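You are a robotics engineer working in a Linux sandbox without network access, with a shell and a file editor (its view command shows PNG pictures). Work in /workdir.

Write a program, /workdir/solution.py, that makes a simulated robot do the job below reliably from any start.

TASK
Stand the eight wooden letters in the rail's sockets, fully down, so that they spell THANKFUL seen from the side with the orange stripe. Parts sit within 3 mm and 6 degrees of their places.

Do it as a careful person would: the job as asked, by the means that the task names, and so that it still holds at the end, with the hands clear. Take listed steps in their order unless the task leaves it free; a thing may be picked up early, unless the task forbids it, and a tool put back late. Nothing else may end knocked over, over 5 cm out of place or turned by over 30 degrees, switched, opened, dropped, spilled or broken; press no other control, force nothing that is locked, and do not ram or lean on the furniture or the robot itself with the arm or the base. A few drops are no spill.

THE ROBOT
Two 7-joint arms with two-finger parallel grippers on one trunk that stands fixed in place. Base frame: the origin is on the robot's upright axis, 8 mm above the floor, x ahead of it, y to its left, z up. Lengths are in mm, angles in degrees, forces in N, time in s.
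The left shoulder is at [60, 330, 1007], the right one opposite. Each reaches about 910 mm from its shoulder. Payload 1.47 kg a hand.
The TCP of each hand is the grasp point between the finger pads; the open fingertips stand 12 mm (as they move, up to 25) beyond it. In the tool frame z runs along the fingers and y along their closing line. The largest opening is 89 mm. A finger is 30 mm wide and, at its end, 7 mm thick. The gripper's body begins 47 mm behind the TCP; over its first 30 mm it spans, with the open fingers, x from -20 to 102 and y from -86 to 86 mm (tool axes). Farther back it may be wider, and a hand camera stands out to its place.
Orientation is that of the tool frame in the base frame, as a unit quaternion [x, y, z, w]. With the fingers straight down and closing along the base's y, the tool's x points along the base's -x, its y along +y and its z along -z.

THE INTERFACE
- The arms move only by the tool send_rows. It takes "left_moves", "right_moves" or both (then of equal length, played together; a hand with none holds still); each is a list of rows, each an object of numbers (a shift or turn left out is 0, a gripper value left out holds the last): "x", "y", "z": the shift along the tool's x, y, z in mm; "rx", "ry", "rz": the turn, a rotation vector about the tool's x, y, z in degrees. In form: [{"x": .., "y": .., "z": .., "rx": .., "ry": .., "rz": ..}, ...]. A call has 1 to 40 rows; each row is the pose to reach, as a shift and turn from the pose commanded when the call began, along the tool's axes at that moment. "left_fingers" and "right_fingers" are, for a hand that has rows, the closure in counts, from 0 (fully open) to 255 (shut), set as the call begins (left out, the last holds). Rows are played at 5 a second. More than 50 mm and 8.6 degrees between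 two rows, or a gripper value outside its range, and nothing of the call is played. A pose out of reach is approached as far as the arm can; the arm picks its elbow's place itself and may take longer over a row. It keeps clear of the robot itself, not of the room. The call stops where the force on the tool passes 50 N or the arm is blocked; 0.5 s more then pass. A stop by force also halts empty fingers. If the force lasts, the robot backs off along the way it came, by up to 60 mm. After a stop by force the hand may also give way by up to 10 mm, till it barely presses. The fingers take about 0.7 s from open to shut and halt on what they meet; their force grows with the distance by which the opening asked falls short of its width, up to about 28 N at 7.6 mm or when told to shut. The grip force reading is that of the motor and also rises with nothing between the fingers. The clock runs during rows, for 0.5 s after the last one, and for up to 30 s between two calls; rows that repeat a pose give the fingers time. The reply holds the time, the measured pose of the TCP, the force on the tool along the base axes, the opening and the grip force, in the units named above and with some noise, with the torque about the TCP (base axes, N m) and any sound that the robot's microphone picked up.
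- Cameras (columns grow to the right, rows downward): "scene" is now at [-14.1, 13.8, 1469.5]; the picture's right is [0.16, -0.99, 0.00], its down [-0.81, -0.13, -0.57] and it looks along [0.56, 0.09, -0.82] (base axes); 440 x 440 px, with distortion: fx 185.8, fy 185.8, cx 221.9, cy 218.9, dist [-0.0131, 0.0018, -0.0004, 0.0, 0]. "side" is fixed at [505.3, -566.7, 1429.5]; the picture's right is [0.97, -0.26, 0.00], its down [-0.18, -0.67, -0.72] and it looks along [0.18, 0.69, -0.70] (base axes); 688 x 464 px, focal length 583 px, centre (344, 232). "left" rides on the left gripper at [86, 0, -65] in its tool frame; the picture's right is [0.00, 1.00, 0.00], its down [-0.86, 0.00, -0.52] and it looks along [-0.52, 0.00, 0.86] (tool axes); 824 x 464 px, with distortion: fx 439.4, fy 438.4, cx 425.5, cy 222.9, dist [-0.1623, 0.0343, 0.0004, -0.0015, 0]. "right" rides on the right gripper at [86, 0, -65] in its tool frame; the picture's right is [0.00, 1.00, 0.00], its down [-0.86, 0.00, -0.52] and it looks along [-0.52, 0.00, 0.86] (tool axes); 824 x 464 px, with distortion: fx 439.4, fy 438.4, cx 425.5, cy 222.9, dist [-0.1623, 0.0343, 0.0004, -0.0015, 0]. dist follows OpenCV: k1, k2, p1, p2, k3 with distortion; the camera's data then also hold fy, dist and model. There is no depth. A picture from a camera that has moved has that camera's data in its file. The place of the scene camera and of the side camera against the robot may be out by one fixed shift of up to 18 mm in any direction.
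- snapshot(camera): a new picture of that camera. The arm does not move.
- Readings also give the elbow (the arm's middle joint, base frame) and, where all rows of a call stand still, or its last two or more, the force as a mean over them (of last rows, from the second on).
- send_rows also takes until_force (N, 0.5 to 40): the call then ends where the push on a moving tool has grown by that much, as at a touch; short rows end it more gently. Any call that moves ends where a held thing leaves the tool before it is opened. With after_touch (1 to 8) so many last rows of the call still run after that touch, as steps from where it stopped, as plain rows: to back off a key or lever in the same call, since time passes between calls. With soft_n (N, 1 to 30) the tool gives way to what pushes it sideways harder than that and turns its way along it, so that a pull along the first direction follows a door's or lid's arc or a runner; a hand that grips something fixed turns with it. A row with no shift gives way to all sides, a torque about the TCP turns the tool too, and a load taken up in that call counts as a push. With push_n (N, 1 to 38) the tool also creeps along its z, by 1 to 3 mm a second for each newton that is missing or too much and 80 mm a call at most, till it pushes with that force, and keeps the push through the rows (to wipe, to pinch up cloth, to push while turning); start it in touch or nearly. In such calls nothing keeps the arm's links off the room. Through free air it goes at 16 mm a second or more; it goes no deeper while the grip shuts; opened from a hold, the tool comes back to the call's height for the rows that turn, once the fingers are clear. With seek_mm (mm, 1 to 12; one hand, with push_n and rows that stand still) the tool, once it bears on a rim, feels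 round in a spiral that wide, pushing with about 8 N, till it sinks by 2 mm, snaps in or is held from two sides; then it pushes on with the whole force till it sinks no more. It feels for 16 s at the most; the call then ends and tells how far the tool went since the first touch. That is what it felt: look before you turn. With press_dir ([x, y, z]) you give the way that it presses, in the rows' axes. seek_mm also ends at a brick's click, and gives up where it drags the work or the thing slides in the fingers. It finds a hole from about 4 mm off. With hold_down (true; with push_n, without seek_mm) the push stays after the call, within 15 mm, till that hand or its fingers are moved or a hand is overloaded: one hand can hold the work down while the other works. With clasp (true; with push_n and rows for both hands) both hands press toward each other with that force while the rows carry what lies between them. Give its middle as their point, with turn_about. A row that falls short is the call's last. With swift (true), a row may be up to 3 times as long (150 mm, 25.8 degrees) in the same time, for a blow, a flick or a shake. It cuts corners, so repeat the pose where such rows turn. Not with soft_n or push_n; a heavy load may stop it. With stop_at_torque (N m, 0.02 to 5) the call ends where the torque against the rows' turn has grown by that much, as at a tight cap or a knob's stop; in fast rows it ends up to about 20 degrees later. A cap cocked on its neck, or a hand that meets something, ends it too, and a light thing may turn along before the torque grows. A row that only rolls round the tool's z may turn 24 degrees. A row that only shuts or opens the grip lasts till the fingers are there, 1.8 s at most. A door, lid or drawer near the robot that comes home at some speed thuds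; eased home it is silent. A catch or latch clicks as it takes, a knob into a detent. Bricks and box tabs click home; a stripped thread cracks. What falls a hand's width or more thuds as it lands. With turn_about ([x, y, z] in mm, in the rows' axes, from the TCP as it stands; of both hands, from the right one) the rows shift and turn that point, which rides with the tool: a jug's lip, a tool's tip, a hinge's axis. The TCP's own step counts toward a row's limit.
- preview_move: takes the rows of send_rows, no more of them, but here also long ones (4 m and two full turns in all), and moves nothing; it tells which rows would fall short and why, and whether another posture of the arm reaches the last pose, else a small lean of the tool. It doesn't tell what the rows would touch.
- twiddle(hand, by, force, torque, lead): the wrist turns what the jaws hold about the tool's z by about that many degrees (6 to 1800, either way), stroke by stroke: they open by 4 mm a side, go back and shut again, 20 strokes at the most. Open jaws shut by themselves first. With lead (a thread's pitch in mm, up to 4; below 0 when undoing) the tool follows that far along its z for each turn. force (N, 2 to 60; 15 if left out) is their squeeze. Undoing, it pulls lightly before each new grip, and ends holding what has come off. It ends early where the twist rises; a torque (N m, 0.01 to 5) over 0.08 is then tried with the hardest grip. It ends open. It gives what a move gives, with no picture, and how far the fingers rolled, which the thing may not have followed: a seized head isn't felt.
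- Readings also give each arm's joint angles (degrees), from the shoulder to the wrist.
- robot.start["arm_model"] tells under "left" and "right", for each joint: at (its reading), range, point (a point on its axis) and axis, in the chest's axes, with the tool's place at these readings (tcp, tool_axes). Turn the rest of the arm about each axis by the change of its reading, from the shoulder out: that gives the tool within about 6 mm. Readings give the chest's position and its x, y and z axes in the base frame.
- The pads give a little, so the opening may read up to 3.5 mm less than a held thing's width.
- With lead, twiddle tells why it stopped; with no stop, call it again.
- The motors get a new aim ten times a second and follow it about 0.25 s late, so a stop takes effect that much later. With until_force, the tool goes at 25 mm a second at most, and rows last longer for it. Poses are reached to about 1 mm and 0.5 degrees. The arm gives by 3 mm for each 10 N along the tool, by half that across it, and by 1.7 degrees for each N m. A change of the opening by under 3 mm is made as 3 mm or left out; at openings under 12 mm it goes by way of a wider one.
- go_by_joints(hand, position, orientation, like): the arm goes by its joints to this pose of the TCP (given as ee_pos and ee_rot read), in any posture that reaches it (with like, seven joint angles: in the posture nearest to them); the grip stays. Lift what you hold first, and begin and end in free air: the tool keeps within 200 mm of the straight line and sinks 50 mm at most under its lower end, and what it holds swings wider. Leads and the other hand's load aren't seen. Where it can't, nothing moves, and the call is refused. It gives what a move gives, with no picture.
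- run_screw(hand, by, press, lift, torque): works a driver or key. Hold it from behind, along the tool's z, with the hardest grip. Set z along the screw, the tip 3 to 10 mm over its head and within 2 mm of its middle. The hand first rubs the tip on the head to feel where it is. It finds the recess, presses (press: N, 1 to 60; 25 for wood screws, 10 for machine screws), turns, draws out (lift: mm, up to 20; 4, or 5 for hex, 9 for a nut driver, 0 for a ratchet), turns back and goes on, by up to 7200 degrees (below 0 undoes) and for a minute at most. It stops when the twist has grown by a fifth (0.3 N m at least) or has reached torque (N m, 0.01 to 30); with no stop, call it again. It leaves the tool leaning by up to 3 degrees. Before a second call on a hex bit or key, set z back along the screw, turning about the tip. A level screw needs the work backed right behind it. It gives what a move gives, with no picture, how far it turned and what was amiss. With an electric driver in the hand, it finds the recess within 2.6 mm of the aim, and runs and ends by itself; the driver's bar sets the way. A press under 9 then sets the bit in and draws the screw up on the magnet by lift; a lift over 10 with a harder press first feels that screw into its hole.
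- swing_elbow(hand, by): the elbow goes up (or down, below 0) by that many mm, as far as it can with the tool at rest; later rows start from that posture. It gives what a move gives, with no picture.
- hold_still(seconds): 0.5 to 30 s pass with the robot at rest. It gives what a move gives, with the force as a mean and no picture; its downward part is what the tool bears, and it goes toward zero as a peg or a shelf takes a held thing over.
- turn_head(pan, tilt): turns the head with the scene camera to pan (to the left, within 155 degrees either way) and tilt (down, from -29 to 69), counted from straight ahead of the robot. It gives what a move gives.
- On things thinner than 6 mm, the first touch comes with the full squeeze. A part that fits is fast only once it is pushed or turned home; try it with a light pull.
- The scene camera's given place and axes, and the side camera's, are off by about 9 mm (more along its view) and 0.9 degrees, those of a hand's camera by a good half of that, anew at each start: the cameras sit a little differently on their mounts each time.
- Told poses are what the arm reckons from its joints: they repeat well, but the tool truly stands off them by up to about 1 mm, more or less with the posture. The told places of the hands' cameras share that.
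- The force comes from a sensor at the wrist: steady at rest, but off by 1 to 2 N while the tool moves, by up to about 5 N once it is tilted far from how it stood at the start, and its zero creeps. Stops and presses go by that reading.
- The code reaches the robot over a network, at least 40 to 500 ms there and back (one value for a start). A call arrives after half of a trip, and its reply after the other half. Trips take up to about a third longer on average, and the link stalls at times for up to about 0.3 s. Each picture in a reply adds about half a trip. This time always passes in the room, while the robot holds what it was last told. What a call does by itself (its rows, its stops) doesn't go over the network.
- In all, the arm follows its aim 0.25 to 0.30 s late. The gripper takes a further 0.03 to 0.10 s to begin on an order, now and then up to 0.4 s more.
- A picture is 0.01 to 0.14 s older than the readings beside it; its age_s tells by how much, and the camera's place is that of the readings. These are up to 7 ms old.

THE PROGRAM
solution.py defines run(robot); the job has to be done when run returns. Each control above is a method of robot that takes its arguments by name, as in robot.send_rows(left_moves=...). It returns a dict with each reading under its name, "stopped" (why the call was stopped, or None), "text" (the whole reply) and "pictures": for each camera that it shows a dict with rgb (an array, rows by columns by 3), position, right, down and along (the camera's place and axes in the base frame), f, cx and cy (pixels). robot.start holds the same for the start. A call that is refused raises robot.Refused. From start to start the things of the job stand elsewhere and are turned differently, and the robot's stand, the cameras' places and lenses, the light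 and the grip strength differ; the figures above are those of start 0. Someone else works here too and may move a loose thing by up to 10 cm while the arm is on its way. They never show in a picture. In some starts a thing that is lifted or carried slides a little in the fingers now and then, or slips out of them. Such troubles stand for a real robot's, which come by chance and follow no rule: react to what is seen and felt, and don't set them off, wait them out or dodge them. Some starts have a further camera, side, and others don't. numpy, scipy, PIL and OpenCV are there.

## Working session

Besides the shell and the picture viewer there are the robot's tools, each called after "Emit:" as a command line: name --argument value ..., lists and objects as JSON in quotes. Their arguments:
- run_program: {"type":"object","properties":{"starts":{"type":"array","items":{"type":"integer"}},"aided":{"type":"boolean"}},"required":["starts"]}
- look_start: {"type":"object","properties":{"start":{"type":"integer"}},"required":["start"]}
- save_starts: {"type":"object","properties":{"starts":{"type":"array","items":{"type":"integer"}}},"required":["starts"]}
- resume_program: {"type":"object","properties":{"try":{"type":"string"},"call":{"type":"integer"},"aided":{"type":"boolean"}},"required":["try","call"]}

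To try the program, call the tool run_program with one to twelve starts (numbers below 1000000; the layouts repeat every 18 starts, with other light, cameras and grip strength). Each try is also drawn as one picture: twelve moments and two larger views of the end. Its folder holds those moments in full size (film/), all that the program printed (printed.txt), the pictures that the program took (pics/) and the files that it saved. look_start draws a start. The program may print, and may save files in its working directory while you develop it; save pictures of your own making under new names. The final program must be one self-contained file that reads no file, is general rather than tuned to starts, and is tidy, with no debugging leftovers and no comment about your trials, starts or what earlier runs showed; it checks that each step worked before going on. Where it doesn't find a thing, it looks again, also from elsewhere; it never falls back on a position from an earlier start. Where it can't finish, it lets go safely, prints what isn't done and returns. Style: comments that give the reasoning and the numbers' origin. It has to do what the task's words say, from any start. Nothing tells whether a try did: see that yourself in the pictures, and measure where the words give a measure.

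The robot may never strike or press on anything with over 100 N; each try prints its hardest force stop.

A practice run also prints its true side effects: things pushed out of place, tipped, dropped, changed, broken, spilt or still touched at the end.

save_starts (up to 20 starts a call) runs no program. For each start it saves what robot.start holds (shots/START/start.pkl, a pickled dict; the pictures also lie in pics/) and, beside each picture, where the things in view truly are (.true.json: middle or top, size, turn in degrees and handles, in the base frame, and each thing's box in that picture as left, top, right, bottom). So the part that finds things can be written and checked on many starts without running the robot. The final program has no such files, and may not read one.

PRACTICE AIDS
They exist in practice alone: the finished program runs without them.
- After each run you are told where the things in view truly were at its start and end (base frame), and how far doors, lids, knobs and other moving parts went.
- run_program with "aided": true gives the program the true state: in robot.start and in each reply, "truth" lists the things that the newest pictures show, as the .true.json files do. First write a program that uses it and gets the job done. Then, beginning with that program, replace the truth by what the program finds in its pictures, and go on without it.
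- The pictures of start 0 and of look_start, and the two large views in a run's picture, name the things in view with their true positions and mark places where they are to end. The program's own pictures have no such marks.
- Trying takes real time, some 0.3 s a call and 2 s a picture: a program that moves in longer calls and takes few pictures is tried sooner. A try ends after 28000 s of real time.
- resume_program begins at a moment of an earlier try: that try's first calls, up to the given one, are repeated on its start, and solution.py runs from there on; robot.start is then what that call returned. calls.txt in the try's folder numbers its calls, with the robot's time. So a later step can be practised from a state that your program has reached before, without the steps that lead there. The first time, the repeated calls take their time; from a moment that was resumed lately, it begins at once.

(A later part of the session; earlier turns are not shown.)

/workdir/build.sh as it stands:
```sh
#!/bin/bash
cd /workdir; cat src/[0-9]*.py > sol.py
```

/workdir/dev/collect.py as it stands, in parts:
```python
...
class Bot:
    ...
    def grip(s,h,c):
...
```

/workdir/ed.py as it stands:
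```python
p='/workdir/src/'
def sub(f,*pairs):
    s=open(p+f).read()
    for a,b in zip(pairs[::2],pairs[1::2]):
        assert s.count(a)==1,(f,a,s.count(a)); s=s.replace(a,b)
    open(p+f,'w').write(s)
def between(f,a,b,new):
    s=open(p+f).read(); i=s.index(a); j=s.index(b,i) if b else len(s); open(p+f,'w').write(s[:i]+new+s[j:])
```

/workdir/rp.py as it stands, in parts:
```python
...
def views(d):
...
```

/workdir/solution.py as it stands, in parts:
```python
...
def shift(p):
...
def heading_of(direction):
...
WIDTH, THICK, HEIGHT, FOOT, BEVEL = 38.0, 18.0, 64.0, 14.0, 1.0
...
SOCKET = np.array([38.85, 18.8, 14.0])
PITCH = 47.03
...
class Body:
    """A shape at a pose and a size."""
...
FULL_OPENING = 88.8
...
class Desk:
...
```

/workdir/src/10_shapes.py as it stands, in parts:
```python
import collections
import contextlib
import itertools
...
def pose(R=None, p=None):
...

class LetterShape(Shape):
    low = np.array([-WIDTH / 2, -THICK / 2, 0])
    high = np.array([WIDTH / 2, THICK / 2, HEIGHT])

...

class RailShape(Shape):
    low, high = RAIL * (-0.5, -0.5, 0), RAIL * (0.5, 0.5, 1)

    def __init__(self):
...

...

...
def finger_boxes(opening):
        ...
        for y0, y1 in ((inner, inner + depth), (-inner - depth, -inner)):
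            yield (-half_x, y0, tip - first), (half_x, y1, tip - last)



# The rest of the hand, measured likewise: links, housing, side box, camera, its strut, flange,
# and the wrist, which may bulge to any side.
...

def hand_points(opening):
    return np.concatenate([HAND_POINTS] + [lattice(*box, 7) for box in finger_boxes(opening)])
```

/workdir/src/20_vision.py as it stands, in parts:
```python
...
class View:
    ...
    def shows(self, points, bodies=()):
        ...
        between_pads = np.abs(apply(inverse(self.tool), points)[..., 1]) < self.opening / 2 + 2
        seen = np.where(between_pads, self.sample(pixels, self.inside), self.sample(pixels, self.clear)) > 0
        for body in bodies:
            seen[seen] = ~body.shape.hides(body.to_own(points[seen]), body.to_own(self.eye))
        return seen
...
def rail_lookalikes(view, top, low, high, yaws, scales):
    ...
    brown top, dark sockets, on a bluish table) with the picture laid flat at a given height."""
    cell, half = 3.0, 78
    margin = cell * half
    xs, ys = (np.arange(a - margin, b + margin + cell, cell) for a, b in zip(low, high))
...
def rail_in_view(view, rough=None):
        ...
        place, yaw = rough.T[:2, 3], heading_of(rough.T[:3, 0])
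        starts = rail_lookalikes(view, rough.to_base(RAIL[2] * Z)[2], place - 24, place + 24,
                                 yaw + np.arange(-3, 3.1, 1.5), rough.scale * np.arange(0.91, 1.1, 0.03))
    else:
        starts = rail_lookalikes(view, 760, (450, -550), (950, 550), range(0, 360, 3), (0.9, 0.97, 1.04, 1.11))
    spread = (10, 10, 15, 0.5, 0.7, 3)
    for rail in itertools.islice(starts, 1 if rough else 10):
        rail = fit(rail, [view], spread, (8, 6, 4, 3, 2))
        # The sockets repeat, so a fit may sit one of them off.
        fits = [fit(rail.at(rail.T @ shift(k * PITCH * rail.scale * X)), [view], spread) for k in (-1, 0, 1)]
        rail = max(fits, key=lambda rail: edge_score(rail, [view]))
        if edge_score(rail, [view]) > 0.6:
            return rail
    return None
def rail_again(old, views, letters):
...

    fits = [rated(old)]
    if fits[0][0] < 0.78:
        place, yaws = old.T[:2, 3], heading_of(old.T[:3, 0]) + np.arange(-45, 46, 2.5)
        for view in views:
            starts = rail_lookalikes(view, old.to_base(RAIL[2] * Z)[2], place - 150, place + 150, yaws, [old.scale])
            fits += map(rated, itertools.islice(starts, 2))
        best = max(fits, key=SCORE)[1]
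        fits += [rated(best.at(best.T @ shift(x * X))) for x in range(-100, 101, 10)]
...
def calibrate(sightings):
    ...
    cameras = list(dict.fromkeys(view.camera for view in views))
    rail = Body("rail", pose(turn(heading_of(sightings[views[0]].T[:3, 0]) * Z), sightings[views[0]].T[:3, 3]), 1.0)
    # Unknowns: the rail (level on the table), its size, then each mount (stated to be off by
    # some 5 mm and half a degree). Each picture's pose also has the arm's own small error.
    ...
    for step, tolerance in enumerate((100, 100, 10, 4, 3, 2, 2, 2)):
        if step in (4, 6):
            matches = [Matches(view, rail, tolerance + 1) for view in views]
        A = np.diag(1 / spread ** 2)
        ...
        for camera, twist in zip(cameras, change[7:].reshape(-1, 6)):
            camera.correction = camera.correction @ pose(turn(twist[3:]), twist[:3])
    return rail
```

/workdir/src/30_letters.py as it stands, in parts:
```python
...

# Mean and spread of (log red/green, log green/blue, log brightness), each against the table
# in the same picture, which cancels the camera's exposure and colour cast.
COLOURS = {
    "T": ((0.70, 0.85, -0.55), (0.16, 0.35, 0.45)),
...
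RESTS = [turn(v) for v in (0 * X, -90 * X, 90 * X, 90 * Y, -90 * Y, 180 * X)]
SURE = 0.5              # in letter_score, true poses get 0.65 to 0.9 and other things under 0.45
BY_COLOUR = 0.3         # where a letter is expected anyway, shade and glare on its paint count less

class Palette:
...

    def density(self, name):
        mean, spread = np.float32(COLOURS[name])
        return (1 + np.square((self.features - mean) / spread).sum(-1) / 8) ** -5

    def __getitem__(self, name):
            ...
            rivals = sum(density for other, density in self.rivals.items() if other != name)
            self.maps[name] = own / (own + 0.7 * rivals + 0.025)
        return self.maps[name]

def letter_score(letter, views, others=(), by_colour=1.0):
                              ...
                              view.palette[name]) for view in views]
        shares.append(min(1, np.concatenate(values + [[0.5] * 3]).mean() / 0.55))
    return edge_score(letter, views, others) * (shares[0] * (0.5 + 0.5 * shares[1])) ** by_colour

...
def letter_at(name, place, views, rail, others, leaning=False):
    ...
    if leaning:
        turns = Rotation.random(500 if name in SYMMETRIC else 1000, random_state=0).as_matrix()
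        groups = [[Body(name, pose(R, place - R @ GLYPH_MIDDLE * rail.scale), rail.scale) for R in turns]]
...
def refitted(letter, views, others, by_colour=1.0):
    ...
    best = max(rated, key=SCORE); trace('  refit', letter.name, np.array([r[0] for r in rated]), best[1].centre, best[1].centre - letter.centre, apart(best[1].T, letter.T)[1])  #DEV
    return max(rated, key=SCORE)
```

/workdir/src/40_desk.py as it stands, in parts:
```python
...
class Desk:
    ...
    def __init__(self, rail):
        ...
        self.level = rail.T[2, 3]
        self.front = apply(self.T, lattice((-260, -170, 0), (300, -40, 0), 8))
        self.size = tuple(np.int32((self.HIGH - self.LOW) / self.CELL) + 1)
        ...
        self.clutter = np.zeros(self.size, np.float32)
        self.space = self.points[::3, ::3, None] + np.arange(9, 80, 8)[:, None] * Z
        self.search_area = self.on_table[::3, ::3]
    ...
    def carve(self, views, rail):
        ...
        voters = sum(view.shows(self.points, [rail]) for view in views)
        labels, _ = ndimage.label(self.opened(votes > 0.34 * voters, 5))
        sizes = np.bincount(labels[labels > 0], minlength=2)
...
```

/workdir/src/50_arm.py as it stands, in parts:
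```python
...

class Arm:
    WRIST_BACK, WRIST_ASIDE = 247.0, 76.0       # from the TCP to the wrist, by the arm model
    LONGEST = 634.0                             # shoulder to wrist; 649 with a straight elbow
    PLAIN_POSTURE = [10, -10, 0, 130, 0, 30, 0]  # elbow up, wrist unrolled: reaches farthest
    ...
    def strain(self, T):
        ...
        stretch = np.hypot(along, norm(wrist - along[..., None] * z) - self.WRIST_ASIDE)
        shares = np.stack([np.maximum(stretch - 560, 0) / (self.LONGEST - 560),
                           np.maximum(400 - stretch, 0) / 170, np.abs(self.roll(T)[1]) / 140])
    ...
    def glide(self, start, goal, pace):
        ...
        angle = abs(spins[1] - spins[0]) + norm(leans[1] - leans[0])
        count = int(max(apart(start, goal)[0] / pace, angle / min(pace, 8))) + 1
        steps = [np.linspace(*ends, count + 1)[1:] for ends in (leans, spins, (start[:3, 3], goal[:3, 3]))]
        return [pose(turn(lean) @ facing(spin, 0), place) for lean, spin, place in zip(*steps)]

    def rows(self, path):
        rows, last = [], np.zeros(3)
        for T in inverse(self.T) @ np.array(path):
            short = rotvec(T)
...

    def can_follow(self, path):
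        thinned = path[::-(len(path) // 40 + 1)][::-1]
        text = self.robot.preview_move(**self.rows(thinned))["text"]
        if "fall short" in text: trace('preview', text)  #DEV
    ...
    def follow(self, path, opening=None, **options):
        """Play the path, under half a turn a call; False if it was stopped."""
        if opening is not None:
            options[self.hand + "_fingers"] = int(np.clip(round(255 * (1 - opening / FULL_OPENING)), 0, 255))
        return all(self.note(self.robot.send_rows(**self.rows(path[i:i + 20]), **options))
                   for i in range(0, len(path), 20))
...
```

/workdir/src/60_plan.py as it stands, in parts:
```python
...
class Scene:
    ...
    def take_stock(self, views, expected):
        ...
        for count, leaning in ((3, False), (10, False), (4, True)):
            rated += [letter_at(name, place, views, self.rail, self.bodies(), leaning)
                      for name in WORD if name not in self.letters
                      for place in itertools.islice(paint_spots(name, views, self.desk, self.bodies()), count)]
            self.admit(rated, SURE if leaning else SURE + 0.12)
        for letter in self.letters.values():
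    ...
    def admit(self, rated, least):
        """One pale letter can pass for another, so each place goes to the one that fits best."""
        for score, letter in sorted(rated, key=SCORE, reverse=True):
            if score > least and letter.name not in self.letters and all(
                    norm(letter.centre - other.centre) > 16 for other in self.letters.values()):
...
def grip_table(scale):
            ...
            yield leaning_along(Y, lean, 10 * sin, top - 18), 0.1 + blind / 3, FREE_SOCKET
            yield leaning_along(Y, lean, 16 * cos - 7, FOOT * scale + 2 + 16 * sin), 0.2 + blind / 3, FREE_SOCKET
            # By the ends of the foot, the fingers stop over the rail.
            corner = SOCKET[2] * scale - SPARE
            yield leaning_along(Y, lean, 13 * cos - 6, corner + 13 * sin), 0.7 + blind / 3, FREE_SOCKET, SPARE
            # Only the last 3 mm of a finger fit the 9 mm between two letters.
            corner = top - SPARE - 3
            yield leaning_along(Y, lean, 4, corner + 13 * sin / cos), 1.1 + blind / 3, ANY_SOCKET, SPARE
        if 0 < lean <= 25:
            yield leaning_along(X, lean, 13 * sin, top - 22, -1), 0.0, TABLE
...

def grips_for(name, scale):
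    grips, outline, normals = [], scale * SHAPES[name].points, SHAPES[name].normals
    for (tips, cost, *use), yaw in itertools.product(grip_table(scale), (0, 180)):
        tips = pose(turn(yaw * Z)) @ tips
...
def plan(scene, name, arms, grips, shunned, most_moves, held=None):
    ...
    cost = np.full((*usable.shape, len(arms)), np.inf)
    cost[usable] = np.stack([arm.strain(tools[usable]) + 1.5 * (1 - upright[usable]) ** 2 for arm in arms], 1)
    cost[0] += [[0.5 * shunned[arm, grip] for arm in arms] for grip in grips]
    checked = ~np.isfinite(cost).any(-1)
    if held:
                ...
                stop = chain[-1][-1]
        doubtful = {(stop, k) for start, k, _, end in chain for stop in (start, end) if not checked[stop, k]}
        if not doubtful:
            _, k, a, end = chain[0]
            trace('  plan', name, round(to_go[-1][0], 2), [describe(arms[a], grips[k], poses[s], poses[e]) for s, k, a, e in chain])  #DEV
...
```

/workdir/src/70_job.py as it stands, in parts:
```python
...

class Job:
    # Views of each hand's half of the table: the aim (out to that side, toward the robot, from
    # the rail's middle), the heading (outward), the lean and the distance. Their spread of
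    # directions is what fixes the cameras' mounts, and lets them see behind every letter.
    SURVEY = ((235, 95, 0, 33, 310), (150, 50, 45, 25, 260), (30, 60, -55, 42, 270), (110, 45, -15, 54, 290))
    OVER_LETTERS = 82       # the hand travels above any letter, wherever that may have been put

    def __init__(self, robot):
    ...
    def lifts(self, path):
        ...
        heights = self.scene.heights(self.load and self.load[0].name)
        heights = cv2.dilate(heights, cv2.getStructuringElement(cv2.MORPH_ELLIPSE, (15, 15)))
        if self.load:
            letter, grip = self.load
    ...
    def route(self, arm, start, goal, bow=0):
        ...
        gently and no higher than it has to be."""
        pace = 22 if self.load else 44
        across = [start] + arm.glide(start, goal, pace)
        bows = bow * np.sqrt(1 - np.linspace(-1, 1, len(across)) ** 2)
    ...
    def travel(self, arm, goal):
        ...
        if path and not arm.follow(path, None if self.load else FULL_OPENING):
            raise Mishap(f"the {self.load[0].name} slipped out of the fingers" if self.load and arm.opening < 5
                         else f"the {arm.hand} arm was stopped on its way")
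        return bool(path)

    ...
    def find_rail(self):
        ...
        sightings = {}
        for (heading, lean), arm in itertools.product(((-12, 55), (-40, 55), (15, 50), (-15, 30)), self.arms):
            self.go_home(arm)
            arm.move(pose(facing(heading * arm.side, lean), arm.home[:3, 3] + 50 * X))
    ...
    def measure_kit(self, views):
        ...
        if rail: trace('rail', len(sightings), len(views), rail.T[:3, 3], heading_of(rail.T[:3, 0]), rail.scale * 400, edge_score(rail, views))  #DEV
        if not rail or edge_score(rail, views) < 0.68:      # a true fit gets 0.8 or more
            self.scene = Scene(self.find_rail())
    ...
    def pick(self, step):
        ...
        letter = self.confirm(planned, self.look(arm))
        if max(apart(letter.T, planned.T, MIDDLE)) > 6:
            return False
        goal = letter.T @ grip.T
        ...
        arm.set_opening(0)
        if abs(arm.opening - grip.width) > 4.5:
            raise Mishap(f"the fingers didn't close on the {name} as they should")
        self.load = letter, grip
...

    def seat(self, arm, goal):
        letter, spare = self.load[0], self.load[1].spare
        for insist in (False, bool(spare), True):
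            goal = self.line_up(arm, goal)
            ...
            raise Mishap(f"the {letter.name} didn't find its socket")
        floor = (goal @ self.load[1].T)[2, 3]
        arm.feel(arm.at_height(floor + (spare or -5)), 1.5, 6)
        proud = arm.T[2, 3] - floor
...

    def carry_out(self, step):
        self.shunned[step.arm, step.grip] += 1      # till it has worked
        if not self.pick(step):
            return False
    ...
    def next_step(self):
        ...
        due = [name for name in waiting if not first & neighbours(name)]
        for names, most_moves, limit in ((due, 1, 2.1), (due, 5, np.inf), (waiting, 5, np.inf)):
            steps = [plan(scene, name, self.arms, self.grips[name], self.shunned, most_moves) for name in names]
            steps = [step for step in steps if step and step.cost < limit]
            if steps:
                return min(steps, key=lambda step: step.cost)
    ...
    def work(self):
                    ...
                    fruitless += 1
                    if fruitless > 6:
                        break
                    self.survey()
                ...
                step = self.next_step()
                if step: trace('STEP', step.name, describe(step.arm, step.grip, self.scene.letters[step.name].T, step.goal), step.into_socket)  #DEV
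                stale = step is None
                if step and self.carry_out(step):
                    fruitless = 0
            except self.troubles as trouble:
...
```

```bash
cd /workdir && cp -r src src_run021 && cat > /tmp/tidy.py <<'EOF'
import sys; sys.path.insert(0,'/workdir')
from ed import *
sub('10_shapes.py',
'import collections\nimport contextlib',
'''"""Stand the eight wooden letters in the rail so that they spell THANKFUL from the striped side.

1. The hands' cameras look the table over. The empty rail serves as their calibration target,
   which gives its pose, the table's height and the kit's size.
2. Each letter is found by its paint and placed exactly by fitting its edges. Whatever else
   stands on the table goes into a height map that the hands keep clear of.
3. A search finds the cheapest chain of picks and places that ends with a letter upright and the
   right way round in its socket: it may have to be turned, stood up or handed over via the table.
4. A letter is looked at just before it is gripped, again in the hand together with its socket,
   and once more when it is in. The last millimetres of every descent go by touch.
5. After any surprise the hand is freed and the table is surveyed anew. The job counts as done
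   only when a fresh survey shows all eight letters seated.

Lengths are in mm, angles in degrees, forces in N; poses are 4 x 4 matrices in the base frame.
"""

import collections
import contextlib''',
'''            yield (-half_x, y0, tip - first), (half_x, y1, tip - last)



''','''            yield (-half_x, y0, tip - first), (half_x, y1, tip - last)


''',
'''class LetterShape(Shape):
''','''class LetterShape(Shape):
    """A painted glyph on a bare wooden foot that fits the sockets."""
''',
'''class RailShape(Shape):
''','''class RailShape(Shape):
    """A bar with a row of sockets and a stripe along one side of its top."""
''',
'''def hand_points(opening):
    return np.concatenate([HAND_POINTS] + [lattice(*box, 7) for box in finger_boxes(opening)])
''','''def hand_points(opening):
    return np.concatenate([HAND_POINTS] + [lattice(*box, 7) for box in finger_boxes(opening)])

''')
sub('20_vision.py',
'''        starts = rail_lookalikes(view, rough.to_base(RAIL[2] * Z)[2], place - 24, place + 24,
                                 yaw + np.arange(-3, 3.1, 1.5), rough.scale * np.arange(0.91, 1.1, 0.03))
    else:
        starts = rail_lookalikes(view, 760, (450, -550), (950, 550), range(0, 360, 3), (0.9, 0.97, 1.04, 1.11))
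''','''        starts = rail_lookalikes(view, rough.to_base(RAIL[2] * Z)[2], place - 24, place + 24,
                                 yaw + np.arange(-3, 3.1, 1.5), rough.scale * np.arange(0.91, 1.1, 0.03))
    else:
        # All that the arms reach, at a usual table's height; the sizes make up for another one.
        starts = rail_lookalikes(view, 760, (450, -550), (950, 550),
                                 range(0, 360, 3), (0.9, 0.97, 1.04, 1.11))
''',
'''        if edge_score(rail, [view]) > 0.6:
''','''        if edge_score(rail, [view]) > 0.6:      # more than a bar without sockets could get
''',
'''    fits = [rated(old)]
    if fits[0][0] < 0.78:
''','''    fits = [rated(old)]
    if fits[0][0] < 0.78:
        # Its long edges fit even after a shift along them, so anything short of a very good fit
        # starts a search, wider than the 10 cm by which things may get moved.
''',
'''    cell, half = 3.0, 78
''','''    cell, half = 3.0, 78        # two cells across the stripe; the template holds the largest rail
''',
'''        if step in (4, 6):
''','''        if step in (4, 6):      # by now the common pose is near enough to look for the edges anew
''',
'''            camera.correction = camera.correction @ pose(turn(twist[3:]), twist[:3])
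    return rail
''','''            camera.correction = camera.correction @ pose(turn(twist[3:]), twist[:3])
    return rail

''')
sub('30_letters.py',
'''# Mean and spread of (log red/green, log green/blue, log brightness), each against the table
# in the same picture, which cancels the camera's exposure and colour cast.
''','''# Mean and spread of (log red/green, log green/blue, log brightness), sampled from pictures of
# the kit. Each is taken against the table in the same picture, which cancels the camera's
# exposure and colour cast. Colour only proposes a letter; its edges have to bear it out.
''',
'''SURE = 0.5              # in letter_score, true poses get 0.65 to 0.9 and other things under 0.45
''','''SURE = 0.5              # a letter counts as seen when half of its outline and colours are borne out
''',
'''    def density(self, name):
''','''    def density(self, name):
        """A bell with heavy tails, since the colours shift a little with the light."""
''',
'''            self.maps[name] = own / (own + 0.7 * rivals + 0.025)
''','''            self.maps[name] = own / (own + 0.7 * rivals + 0.025)    # the last for any other colour
''',
'''        shares.append(min(1, np.concatenate(values + [[0.5] * 3]).mean() / 0.55))
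''','''        # Faces in the shade are unsure, so a little over half counts in full.
        shares.append(min(1, np.concatenate(values + [[0.5] * 3]).mean() / 0.55))
''',
'''        turns = Rotation.random(500''','''        # A thousand turns leave gaps of some 15 degrees, which the fit can close.
        turns = Rotation.random(500''',
'''    return max(rated, key=SCORE)
''' ,'''    return max(rated, key=SCORE)

''')
sub('40_desk.py',
'''        self.front = apply(''','''        # A strip before the rail, from which each picture takes the table's colour.
        self.front = apply(''',
'''        self.space = self.points''','''        # A coarser grid, up to a seated letter's height, in which paint is looked for.
        self.space = self.points''',
'''        labels, _ = ndimage.label(''','''        # Bare is what a third of the views show so, without the small islands of other blue things.
        labels, _ = ndimage.label(''')
sub('50_arm.py',
'''class Arm:
''','''class Arm:
    """One arm with its hand and camera: its reach, and its moves in the base frame."""
''',
'''        count = int(max(apart(start, goal)[0] / pace, angle / min(pace, 8))) + 1
''','''        count = int(max(apart(start, goal)[0] / pace, angle / min(pace, 8))) + 1    # 8.6 are allowed
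''',
'''    def rows(self, path):
''','''    def rows(self, path):
        """The path as rows from the present pose; the turns run on smoothly past 180 degrees."""
''',
'''    def can_follow(self, path):
''','''    def can_follow(self, path):
        """Whether all of the path is in reach; the preview takes 40 rows at the most."""
''',
'''        shares = np.stack([np.maximum(stretch - 560''','''        # The shares used up of the margins to a straight arm, a folded one and the roll's end.
        shares = np.stack([np.maximum(stretch - 560''',
'''"""Play the path, under half a turn a call; False if it was stopped."""''',
'''"""Play the path, under half a turn (20 rows) a call; False if it was stopped."""''')
sub('60_plan.py',
'''def grips_for(name, scale):
''','''def grips_for(name, scale):
    """Those grips of the table that get a hold on this letter's outline, centred on it."""
''',
'''        """One pale letter can pass for another, so each place goes to the one that fits best."""
''','''        """One pale letter can pass for another, so each place goes to the one that fits best.
        Two letters' middles lie about a thickness apart at the least."""
''')
sub('70_job.py',
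'''class Job:
''','''class Job:
    """Looks, plans and handles the letters, one checked step at a time."""
''',
'''        heights = cv2.dilate(heights, cv2.getStructuringElement(cv2.MORPH_ELLIPSE, (15, 15)))
''','''        # Seven cells (14 mm) to each side cover the gaps between the hand's points.
        heights = cv2.dilate(heights, cv2.getStructuringElement(cv2.MORPH_ELLIPSE, (15, 15)))
''',
'''        pace = 22 if self.load else 44
''','''        pace = 22 if self.load else 44      # with the rises added, under the 50 mm allowed a row
''',
'''# a true fit gets 0.8 or more''','''# all views together must bear it out''',
'''        if max(apart(letter.T, planned.T, MIDDLE)) > 6:
''','''        if max(apart(letter.T, planned.T, MIDDLE)) > 6:     # more than the cameras err: it was moved
''',
'''        if abs(arm.opening - grip.width) > 4.5:
''','''        if abs(arm.opening - grip.width) > 4.5:         # the pads give by up to 3.5 mm
''',
'''        floor = (goal @ self.load[1].T)[2, 3]
''','''        # Aim past the floor, so that a touch ends the descent, unless the grip must let go early.
        floor = (goal @ self.load[1].T)[2, 3]
''',
'''    def seat(self, arm, goal):
''','''    def seat(self, arm, goal):
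        """Put the held letter into its socket, fully down, with up to three fresh looks."""
''',
'''    def carry_out(self, step):
''','''    def carry_out(self, step):
        """One pick and place; False if it wasn't begun."""
''',
'''        for names, most_moves, limit in''','''        # First a single move that costs less than a regrip would, then longer chains.
        for names, most_moves, limit in''',
'''                if step:
                    self.free_hand(step)
''','''                if step:
                    with contextlib.suppress(*self.troubles):
                        self.free_hand(step)
''',
'''                    if fruitless > 6:
''','''                    if fruitless > 6:       # so many looks from new places brought no headway
''')
EOF
python3 /tmp/tidy.py && cat > final.sh <<'EOF'
#!/bin/bash
cd /workdir; cat src/[1-7]*.py | grep -v '#DEV' > solution.py
EOF
chmod +x final.sh && cp solution.py sol_run021.py && ./final.sh && ./build.sh && grep -nE 'trace|keep\(|JOB|describe|pickle|open\(' solution.py; wc -l solution.py; awk '{ if (length>104) print FILENAME": "FNR": "length }' solution.py; python3 -m pyflakes solution.py; python3 -m pycodestyle --max-line-length=110 solution.py 2>&1 | head -20; grep -n -B3 -A2 '^# -----' solution.py | cut -c1-70
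```

```text
1690 solution.py
solution.py: 384: 108
solution.py: 445: 105
solution.py: 537: 105
solution.py: 546: 109
solution.py: 566: 116
solution.py: 580: 116
solution.py: 641: 106
solution.py: 731: 106
solution.py: 906: 107
solution.py: 927: 109
solution.py: 1017: 111
solution.py: 1058: 108
solution.py: 1078: 106
solution.py: 1115: 106
solution.py: 1131: 113
solution.py: 1134: 110
solution.py: 1224: 105
solution.py: 1234: 110
solution.py: 1261: 109
solution.py: 1274: 109
solution.py: 1347: 111
solution.py: 1383: 110
solution.py: 1541: 105
solution.py: 1579: 105
solution.py: 1647: 112
python3.13: No module named pycodestyle
30-X, Y, Z = np.eye(3)
31-
32-
33:# ---------------------------------------------------------------- 
34-
35-def pose(R=None, p=None):
--
91-    return np.stack(np.meshgrid(*axes, indexing="ij"), -1).reshape(
92-
93-
94:# ---------------------------------------------------------------- 
95-# Proportions read off rectified close-up pictures, in mm for a rai
96-# kit's true size is one common factor, which is measured anew in e
--
277-        return self.to_base(list(itertools.product(*zip(self.shape
278-
279-
280:# ----------------------------------------------------------------
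281-
282-FULL_OPENING = 88.8
--
312-    return np.concatenate([HAND_POINTS] + [lattice(*box, 7) for bo
313-
314-
315:# ----------------------------------------------------------------
316-
317-class Camera:
--
495-    return found / sought
496-
497-
498:# ----------------------------------------------------------------
499-
500-def rail_lookalikes(view, top, low, high, yaws, scales):
--
605-
606-
607-
608:# ----------------------------------------------------------------
609-
610-# Mean and spread of (log red/green, log green/blue, log brightnes
--
761-    return max(rated, key=SCORE)
762-
763-
764:# ----------------------------------------------------------------
765-
766-class Desk:
--
840-
841-
842-
843:# ----------------------------------------------------------------
844-
845-class Mishap(Exception):
--
990-        return View(picture, self.camera, self.opening)
991-
992-
993:# ----------------------------------------------------------------
994-
995-class Scene:
--
1088-                cost[norm(desk.points - desk.points[cell]) < 55] 
1089-
1090-
1091:# ---------------------------------------------------------------
1092-
1093-# Where a grip can put a letter: on the table, also in a socket w
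--
1264-            return Step(to_go[-1][0], name, arms[a], grips[k], po
1265-
1266-
1267:# ---------------------------------------------------------------
1268-
1269-class Job:
python3.13: No module named pyflakes
```

```bash
cd /workdir && cat > /tmp/tidy2.py <<'EOF'
import sys; sys.path.insert(0,'/workdir')
from ed import *
sub('20_vision.py',
'''            starts = rail_lookalikes(view, old.to_base(RAIL[2] * Z)[2], place - 150, place + 150, yaws, [old.scale])
''','''            starts = rail_lookalikes(view, old.to_base(RAIL[2] * Z)[2], place - 150, place + 150,
                                     yaws, [old.scale])
''',
'''    rail = Body("rail", pose(turn(heading_of(sightings[views[0]].T[:3, 0]) * Z), sightings[views[0]].T[:3, 3]), 1.0)
''','''    rough = sightings[views[0]].T
    rail = Body("rail", pose(turn(heading_of(rough[:3, 0]) * Z), rough[:3, 3]), 1.0)
''',
'''        fits = [fit(rail.at(rail.T @ shift(k * PITCH * rail.scale * X)), [view], spread) for k in (-1, 0, 1)]
''','''        fits = [fit(rail.at(rail.T @ shift(k * PITCH * rail.scale * X)), [view], spread)
                for k in (-1, 0, 1)]
''',
'''        seen = np.where(between_pads, self.sample(pixels, self.inside), self.sample(pixels, self.clear)) > 0
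''','''        seen = np.where(between_pads, self.sample(pixels, self.inside),
                        self.sample(pixels, self.clear)) > 0
''')
sub('50_arm.py',
'''            options[self.hand + "_fingers"] = int(np.clip(round(255 * (1 - opening / FULL_OPENING)), 0, 255))
''','''            closure = round(255 * (1 - opening / FULL_OPENING))
            options[self.hand + "_fingers"] = int(np.clip(closure, 0, 255))
''')
sub('60_plan.py',
'''            rated += [letter_at(name, place, views, self.rail, self.bodies(), leaning)
                      for name in WORD if name not in self.letters
                      for place in itertools.islice(paint_spots(name, views, self.desk, self.bodies()), count)]
''','''            known = self.bodies()
            rated += [letter_at(name, place, views, self.rail, known, leaning)
                      for name in WORD if name not in self.letters
                      for place in itertools.islice(paint_spots(name, views, self.desk, known), count)]
''',
'''            yield leaning_along(Y, lean, 16 * cos - 7, FOOT * scale + 2 + 16 * sin), 0.2 + blind / 3, FREE_SOCKET
''','''            tips = leaning_along(Y, lean, 16 * cos - 7, FOOT * scale + 2 + 16 * sin)
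            yield tips, 0.2 + blind / 3, FREE_SOCKET
''',
'''            corner = SOCKET[2] * scale - SPARE
            yield leaning_along(Y, lean, 13 * cos - 6, corner + 13 * sin), 0.7 + blind / 3, FREE_SOCKET, SPARE
''','''            tips = leaning_along(Y, lean, 13 * cos - 6, SOCKET[2] * scale - SPARE + 13 * sin)
            yield tips, 0.7 + blind / 3, FREE_SOCKET, SPARE
''',
'''            corner = top - SPARE - 3
            yield leaning_along(Y, lean, 4, corner + 13 * sin / cos), 1.1 + blind / 3, ANY_SOCKET, SPARE
''','''            tips = leaning_along(Y, lean, 4, top - SPARE - 3 + 13 * sin / cos)
            yield tips, 1.1 + blind / 3, ANY_SOCKET, SPARE
''',
'''    cost[usable] = np.stack([arm.strain(tools[usable]) + 1.5 * (1 - upright[usable]) ** 2 for arm in arms], 1)
''','''    cost[usable] = np.stack([arm.strain(tools[usable]) + 1.5 * (1 - upright[usable]) ** 2
                             for arm in arms], 1)
''',
'''        doubtful = {(stop, k) for start, k, _, end in chain for stop in (start, end) if not checked[stop, k]}
''','''        doubtful = {(stop, k) for start, k, _, end in chain for stop in (start, end)
                    if not checked[stop, k]}
''')
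sub('70_job.py',
'''    SURVEY = ((235, 95, 0, 33, 310), (150, 50, 45, 25, 260), (30, 60, -55, 42, 270), (110, 45, -15, 54, 290))
''','''    SURVEY = ((235, 95, 0, 33, 310), (150, 50, 45, 25, 260),
              (30, 60, -55, 42, 270), (110, 45, -15, 54, 290))
''',
'''            raise Mishap(f"the {self.load[0].name} slipped out of the fingers" if self.load and arm.opening < 5
                         else f"the {arm.hand} arm was stopped on its way")
''','''            if self.load and arm.opening < 5:
                raise Mishap(f"the {self.load[0].name} slipped out of the fingers")
            raise Mishap(f"the {arm.hand} arm was stopped on its way")
''',
'''        for (heading, lean), arm in itertools.product(((-12, 55), (-40, 55), (15, 50), (-15, 30)), self.arms):
''','''        aims = (-12, 55), (-40, 55), (15, 50), (-15, 30)    # ahead, inward, outward and nearer
        for (heading, lean), arm in itertools.product(aims, self.arms):
''',
'''            steps = [plan(scene, name, self.arms, self.grips[name], self.shunned, most_moves) for name in names]
''','''            steps = [plan(scene, name, self.arms, self.grips[name], self.shunned, most_moves)
                     for name in names]
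''')
import glob
for f in sorted(glob.glob('/workdir/src/*.py')):
    s=open(f).read().strip('\n')+'\n'
    open(f,'w').write(s if '10_' in f else '\n\n'+s)
EOF
python3 /tmp/tidy2.py && ./final.sh && ./build.sh && python3 - <<'EOF'
import ast,re,builtins
s=open('/workdir/solution.py').read()
print('triple blanks', s.count('\n\n\n\n'), 'max len', max(map(len,s.splitlines())), 'trailing ws', len(re.findall(r' +\n',s)))
t=ast.parse(s)
defs=[n.name for n in ast.walk(t) if isinstance(n,(ast.FunctionDef,ast.ClassDef))]
consts=[x.id for n in t.body if isinstance(n,ast.Assign) for tt in n.targets for x in ast.walk(tt) if isinstance(x,ast.Name)]
used=[n.id for n in ast.walk(t) if isinstance(n,ast.Name) and isinstance(n.ctx,ast.Load)]+[n.attr for n in ast.walk(t) if isinstance(n,ast.Attribute) and isinstance(n.ctx,ast.Load)]
print('unused', [d for d in defs+consts if d not in used and not d.startswith('__')])
stored={n.id for n in ast.walk(t) if isinstance(n,ast.Name) and isinstance(n.ctx,ast.Store)}|{a.arg for a in ast.walk(t) if isinstance(a,ast.arg)}|set(defs)|set(dir(builtins))|{'collections','contextlib','itertools','operator','cv2','np','ndimage','Rotation'}
print('undefined', {n.id for n in ast.walk(t) if isinstance(n,ast.Name)}-stored)
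for f in ast.walk(t):
    if isinstance(f,ast.FunctionDef):
        st={n.id for n in ast.walk(f) if isinstance(n,ast.Name) and isinstance(n.ctx,ast.Store)}|{a.arg for a in f.args.args}
        ld={n.id for n in ast.walk(f) if isinstance(n,ast.Name) and isinstance(n.ctx,ast.Load)}
        u=st-ld-{'_','self'}
        if u: print(f.name,u)
print({n.attr for n in ast.walk(t) if isinstance(n,ast.Attribute) and isinstance(n.ctx,ast.Store)}-set(used))
import importlib.util
sp=importlib.util.spec_from_file_location('s','/workdir/solution.py'); m=importlib.util.module_from_spec(sp); sp.loader.exec_module(m); print('ok')
sp=importlib.util.spec_from_file_location('o','/workdir/sol_run021.py'); o=importlib.util.module_from_spec(sp); sp.loader.exec_module(o)
import numpy as np
for n in m.WORD:
    a,b=m.grips_for(n,1.02),o.grips_for(n,1.02)
    assert len(a)==len(b) and all(np.allclose(x.T,y.T) and abs(x.cost-y.cost)<1e-9 and x.use==y.use and x.spare==y.spare for x,y in zip(a,b))
print('grips same')
EOF
```

```text
triple blanks 0 max len 108 trailing ws 0
unused ['run']
undefined {'trouble'}
set()
ok
grips same
```

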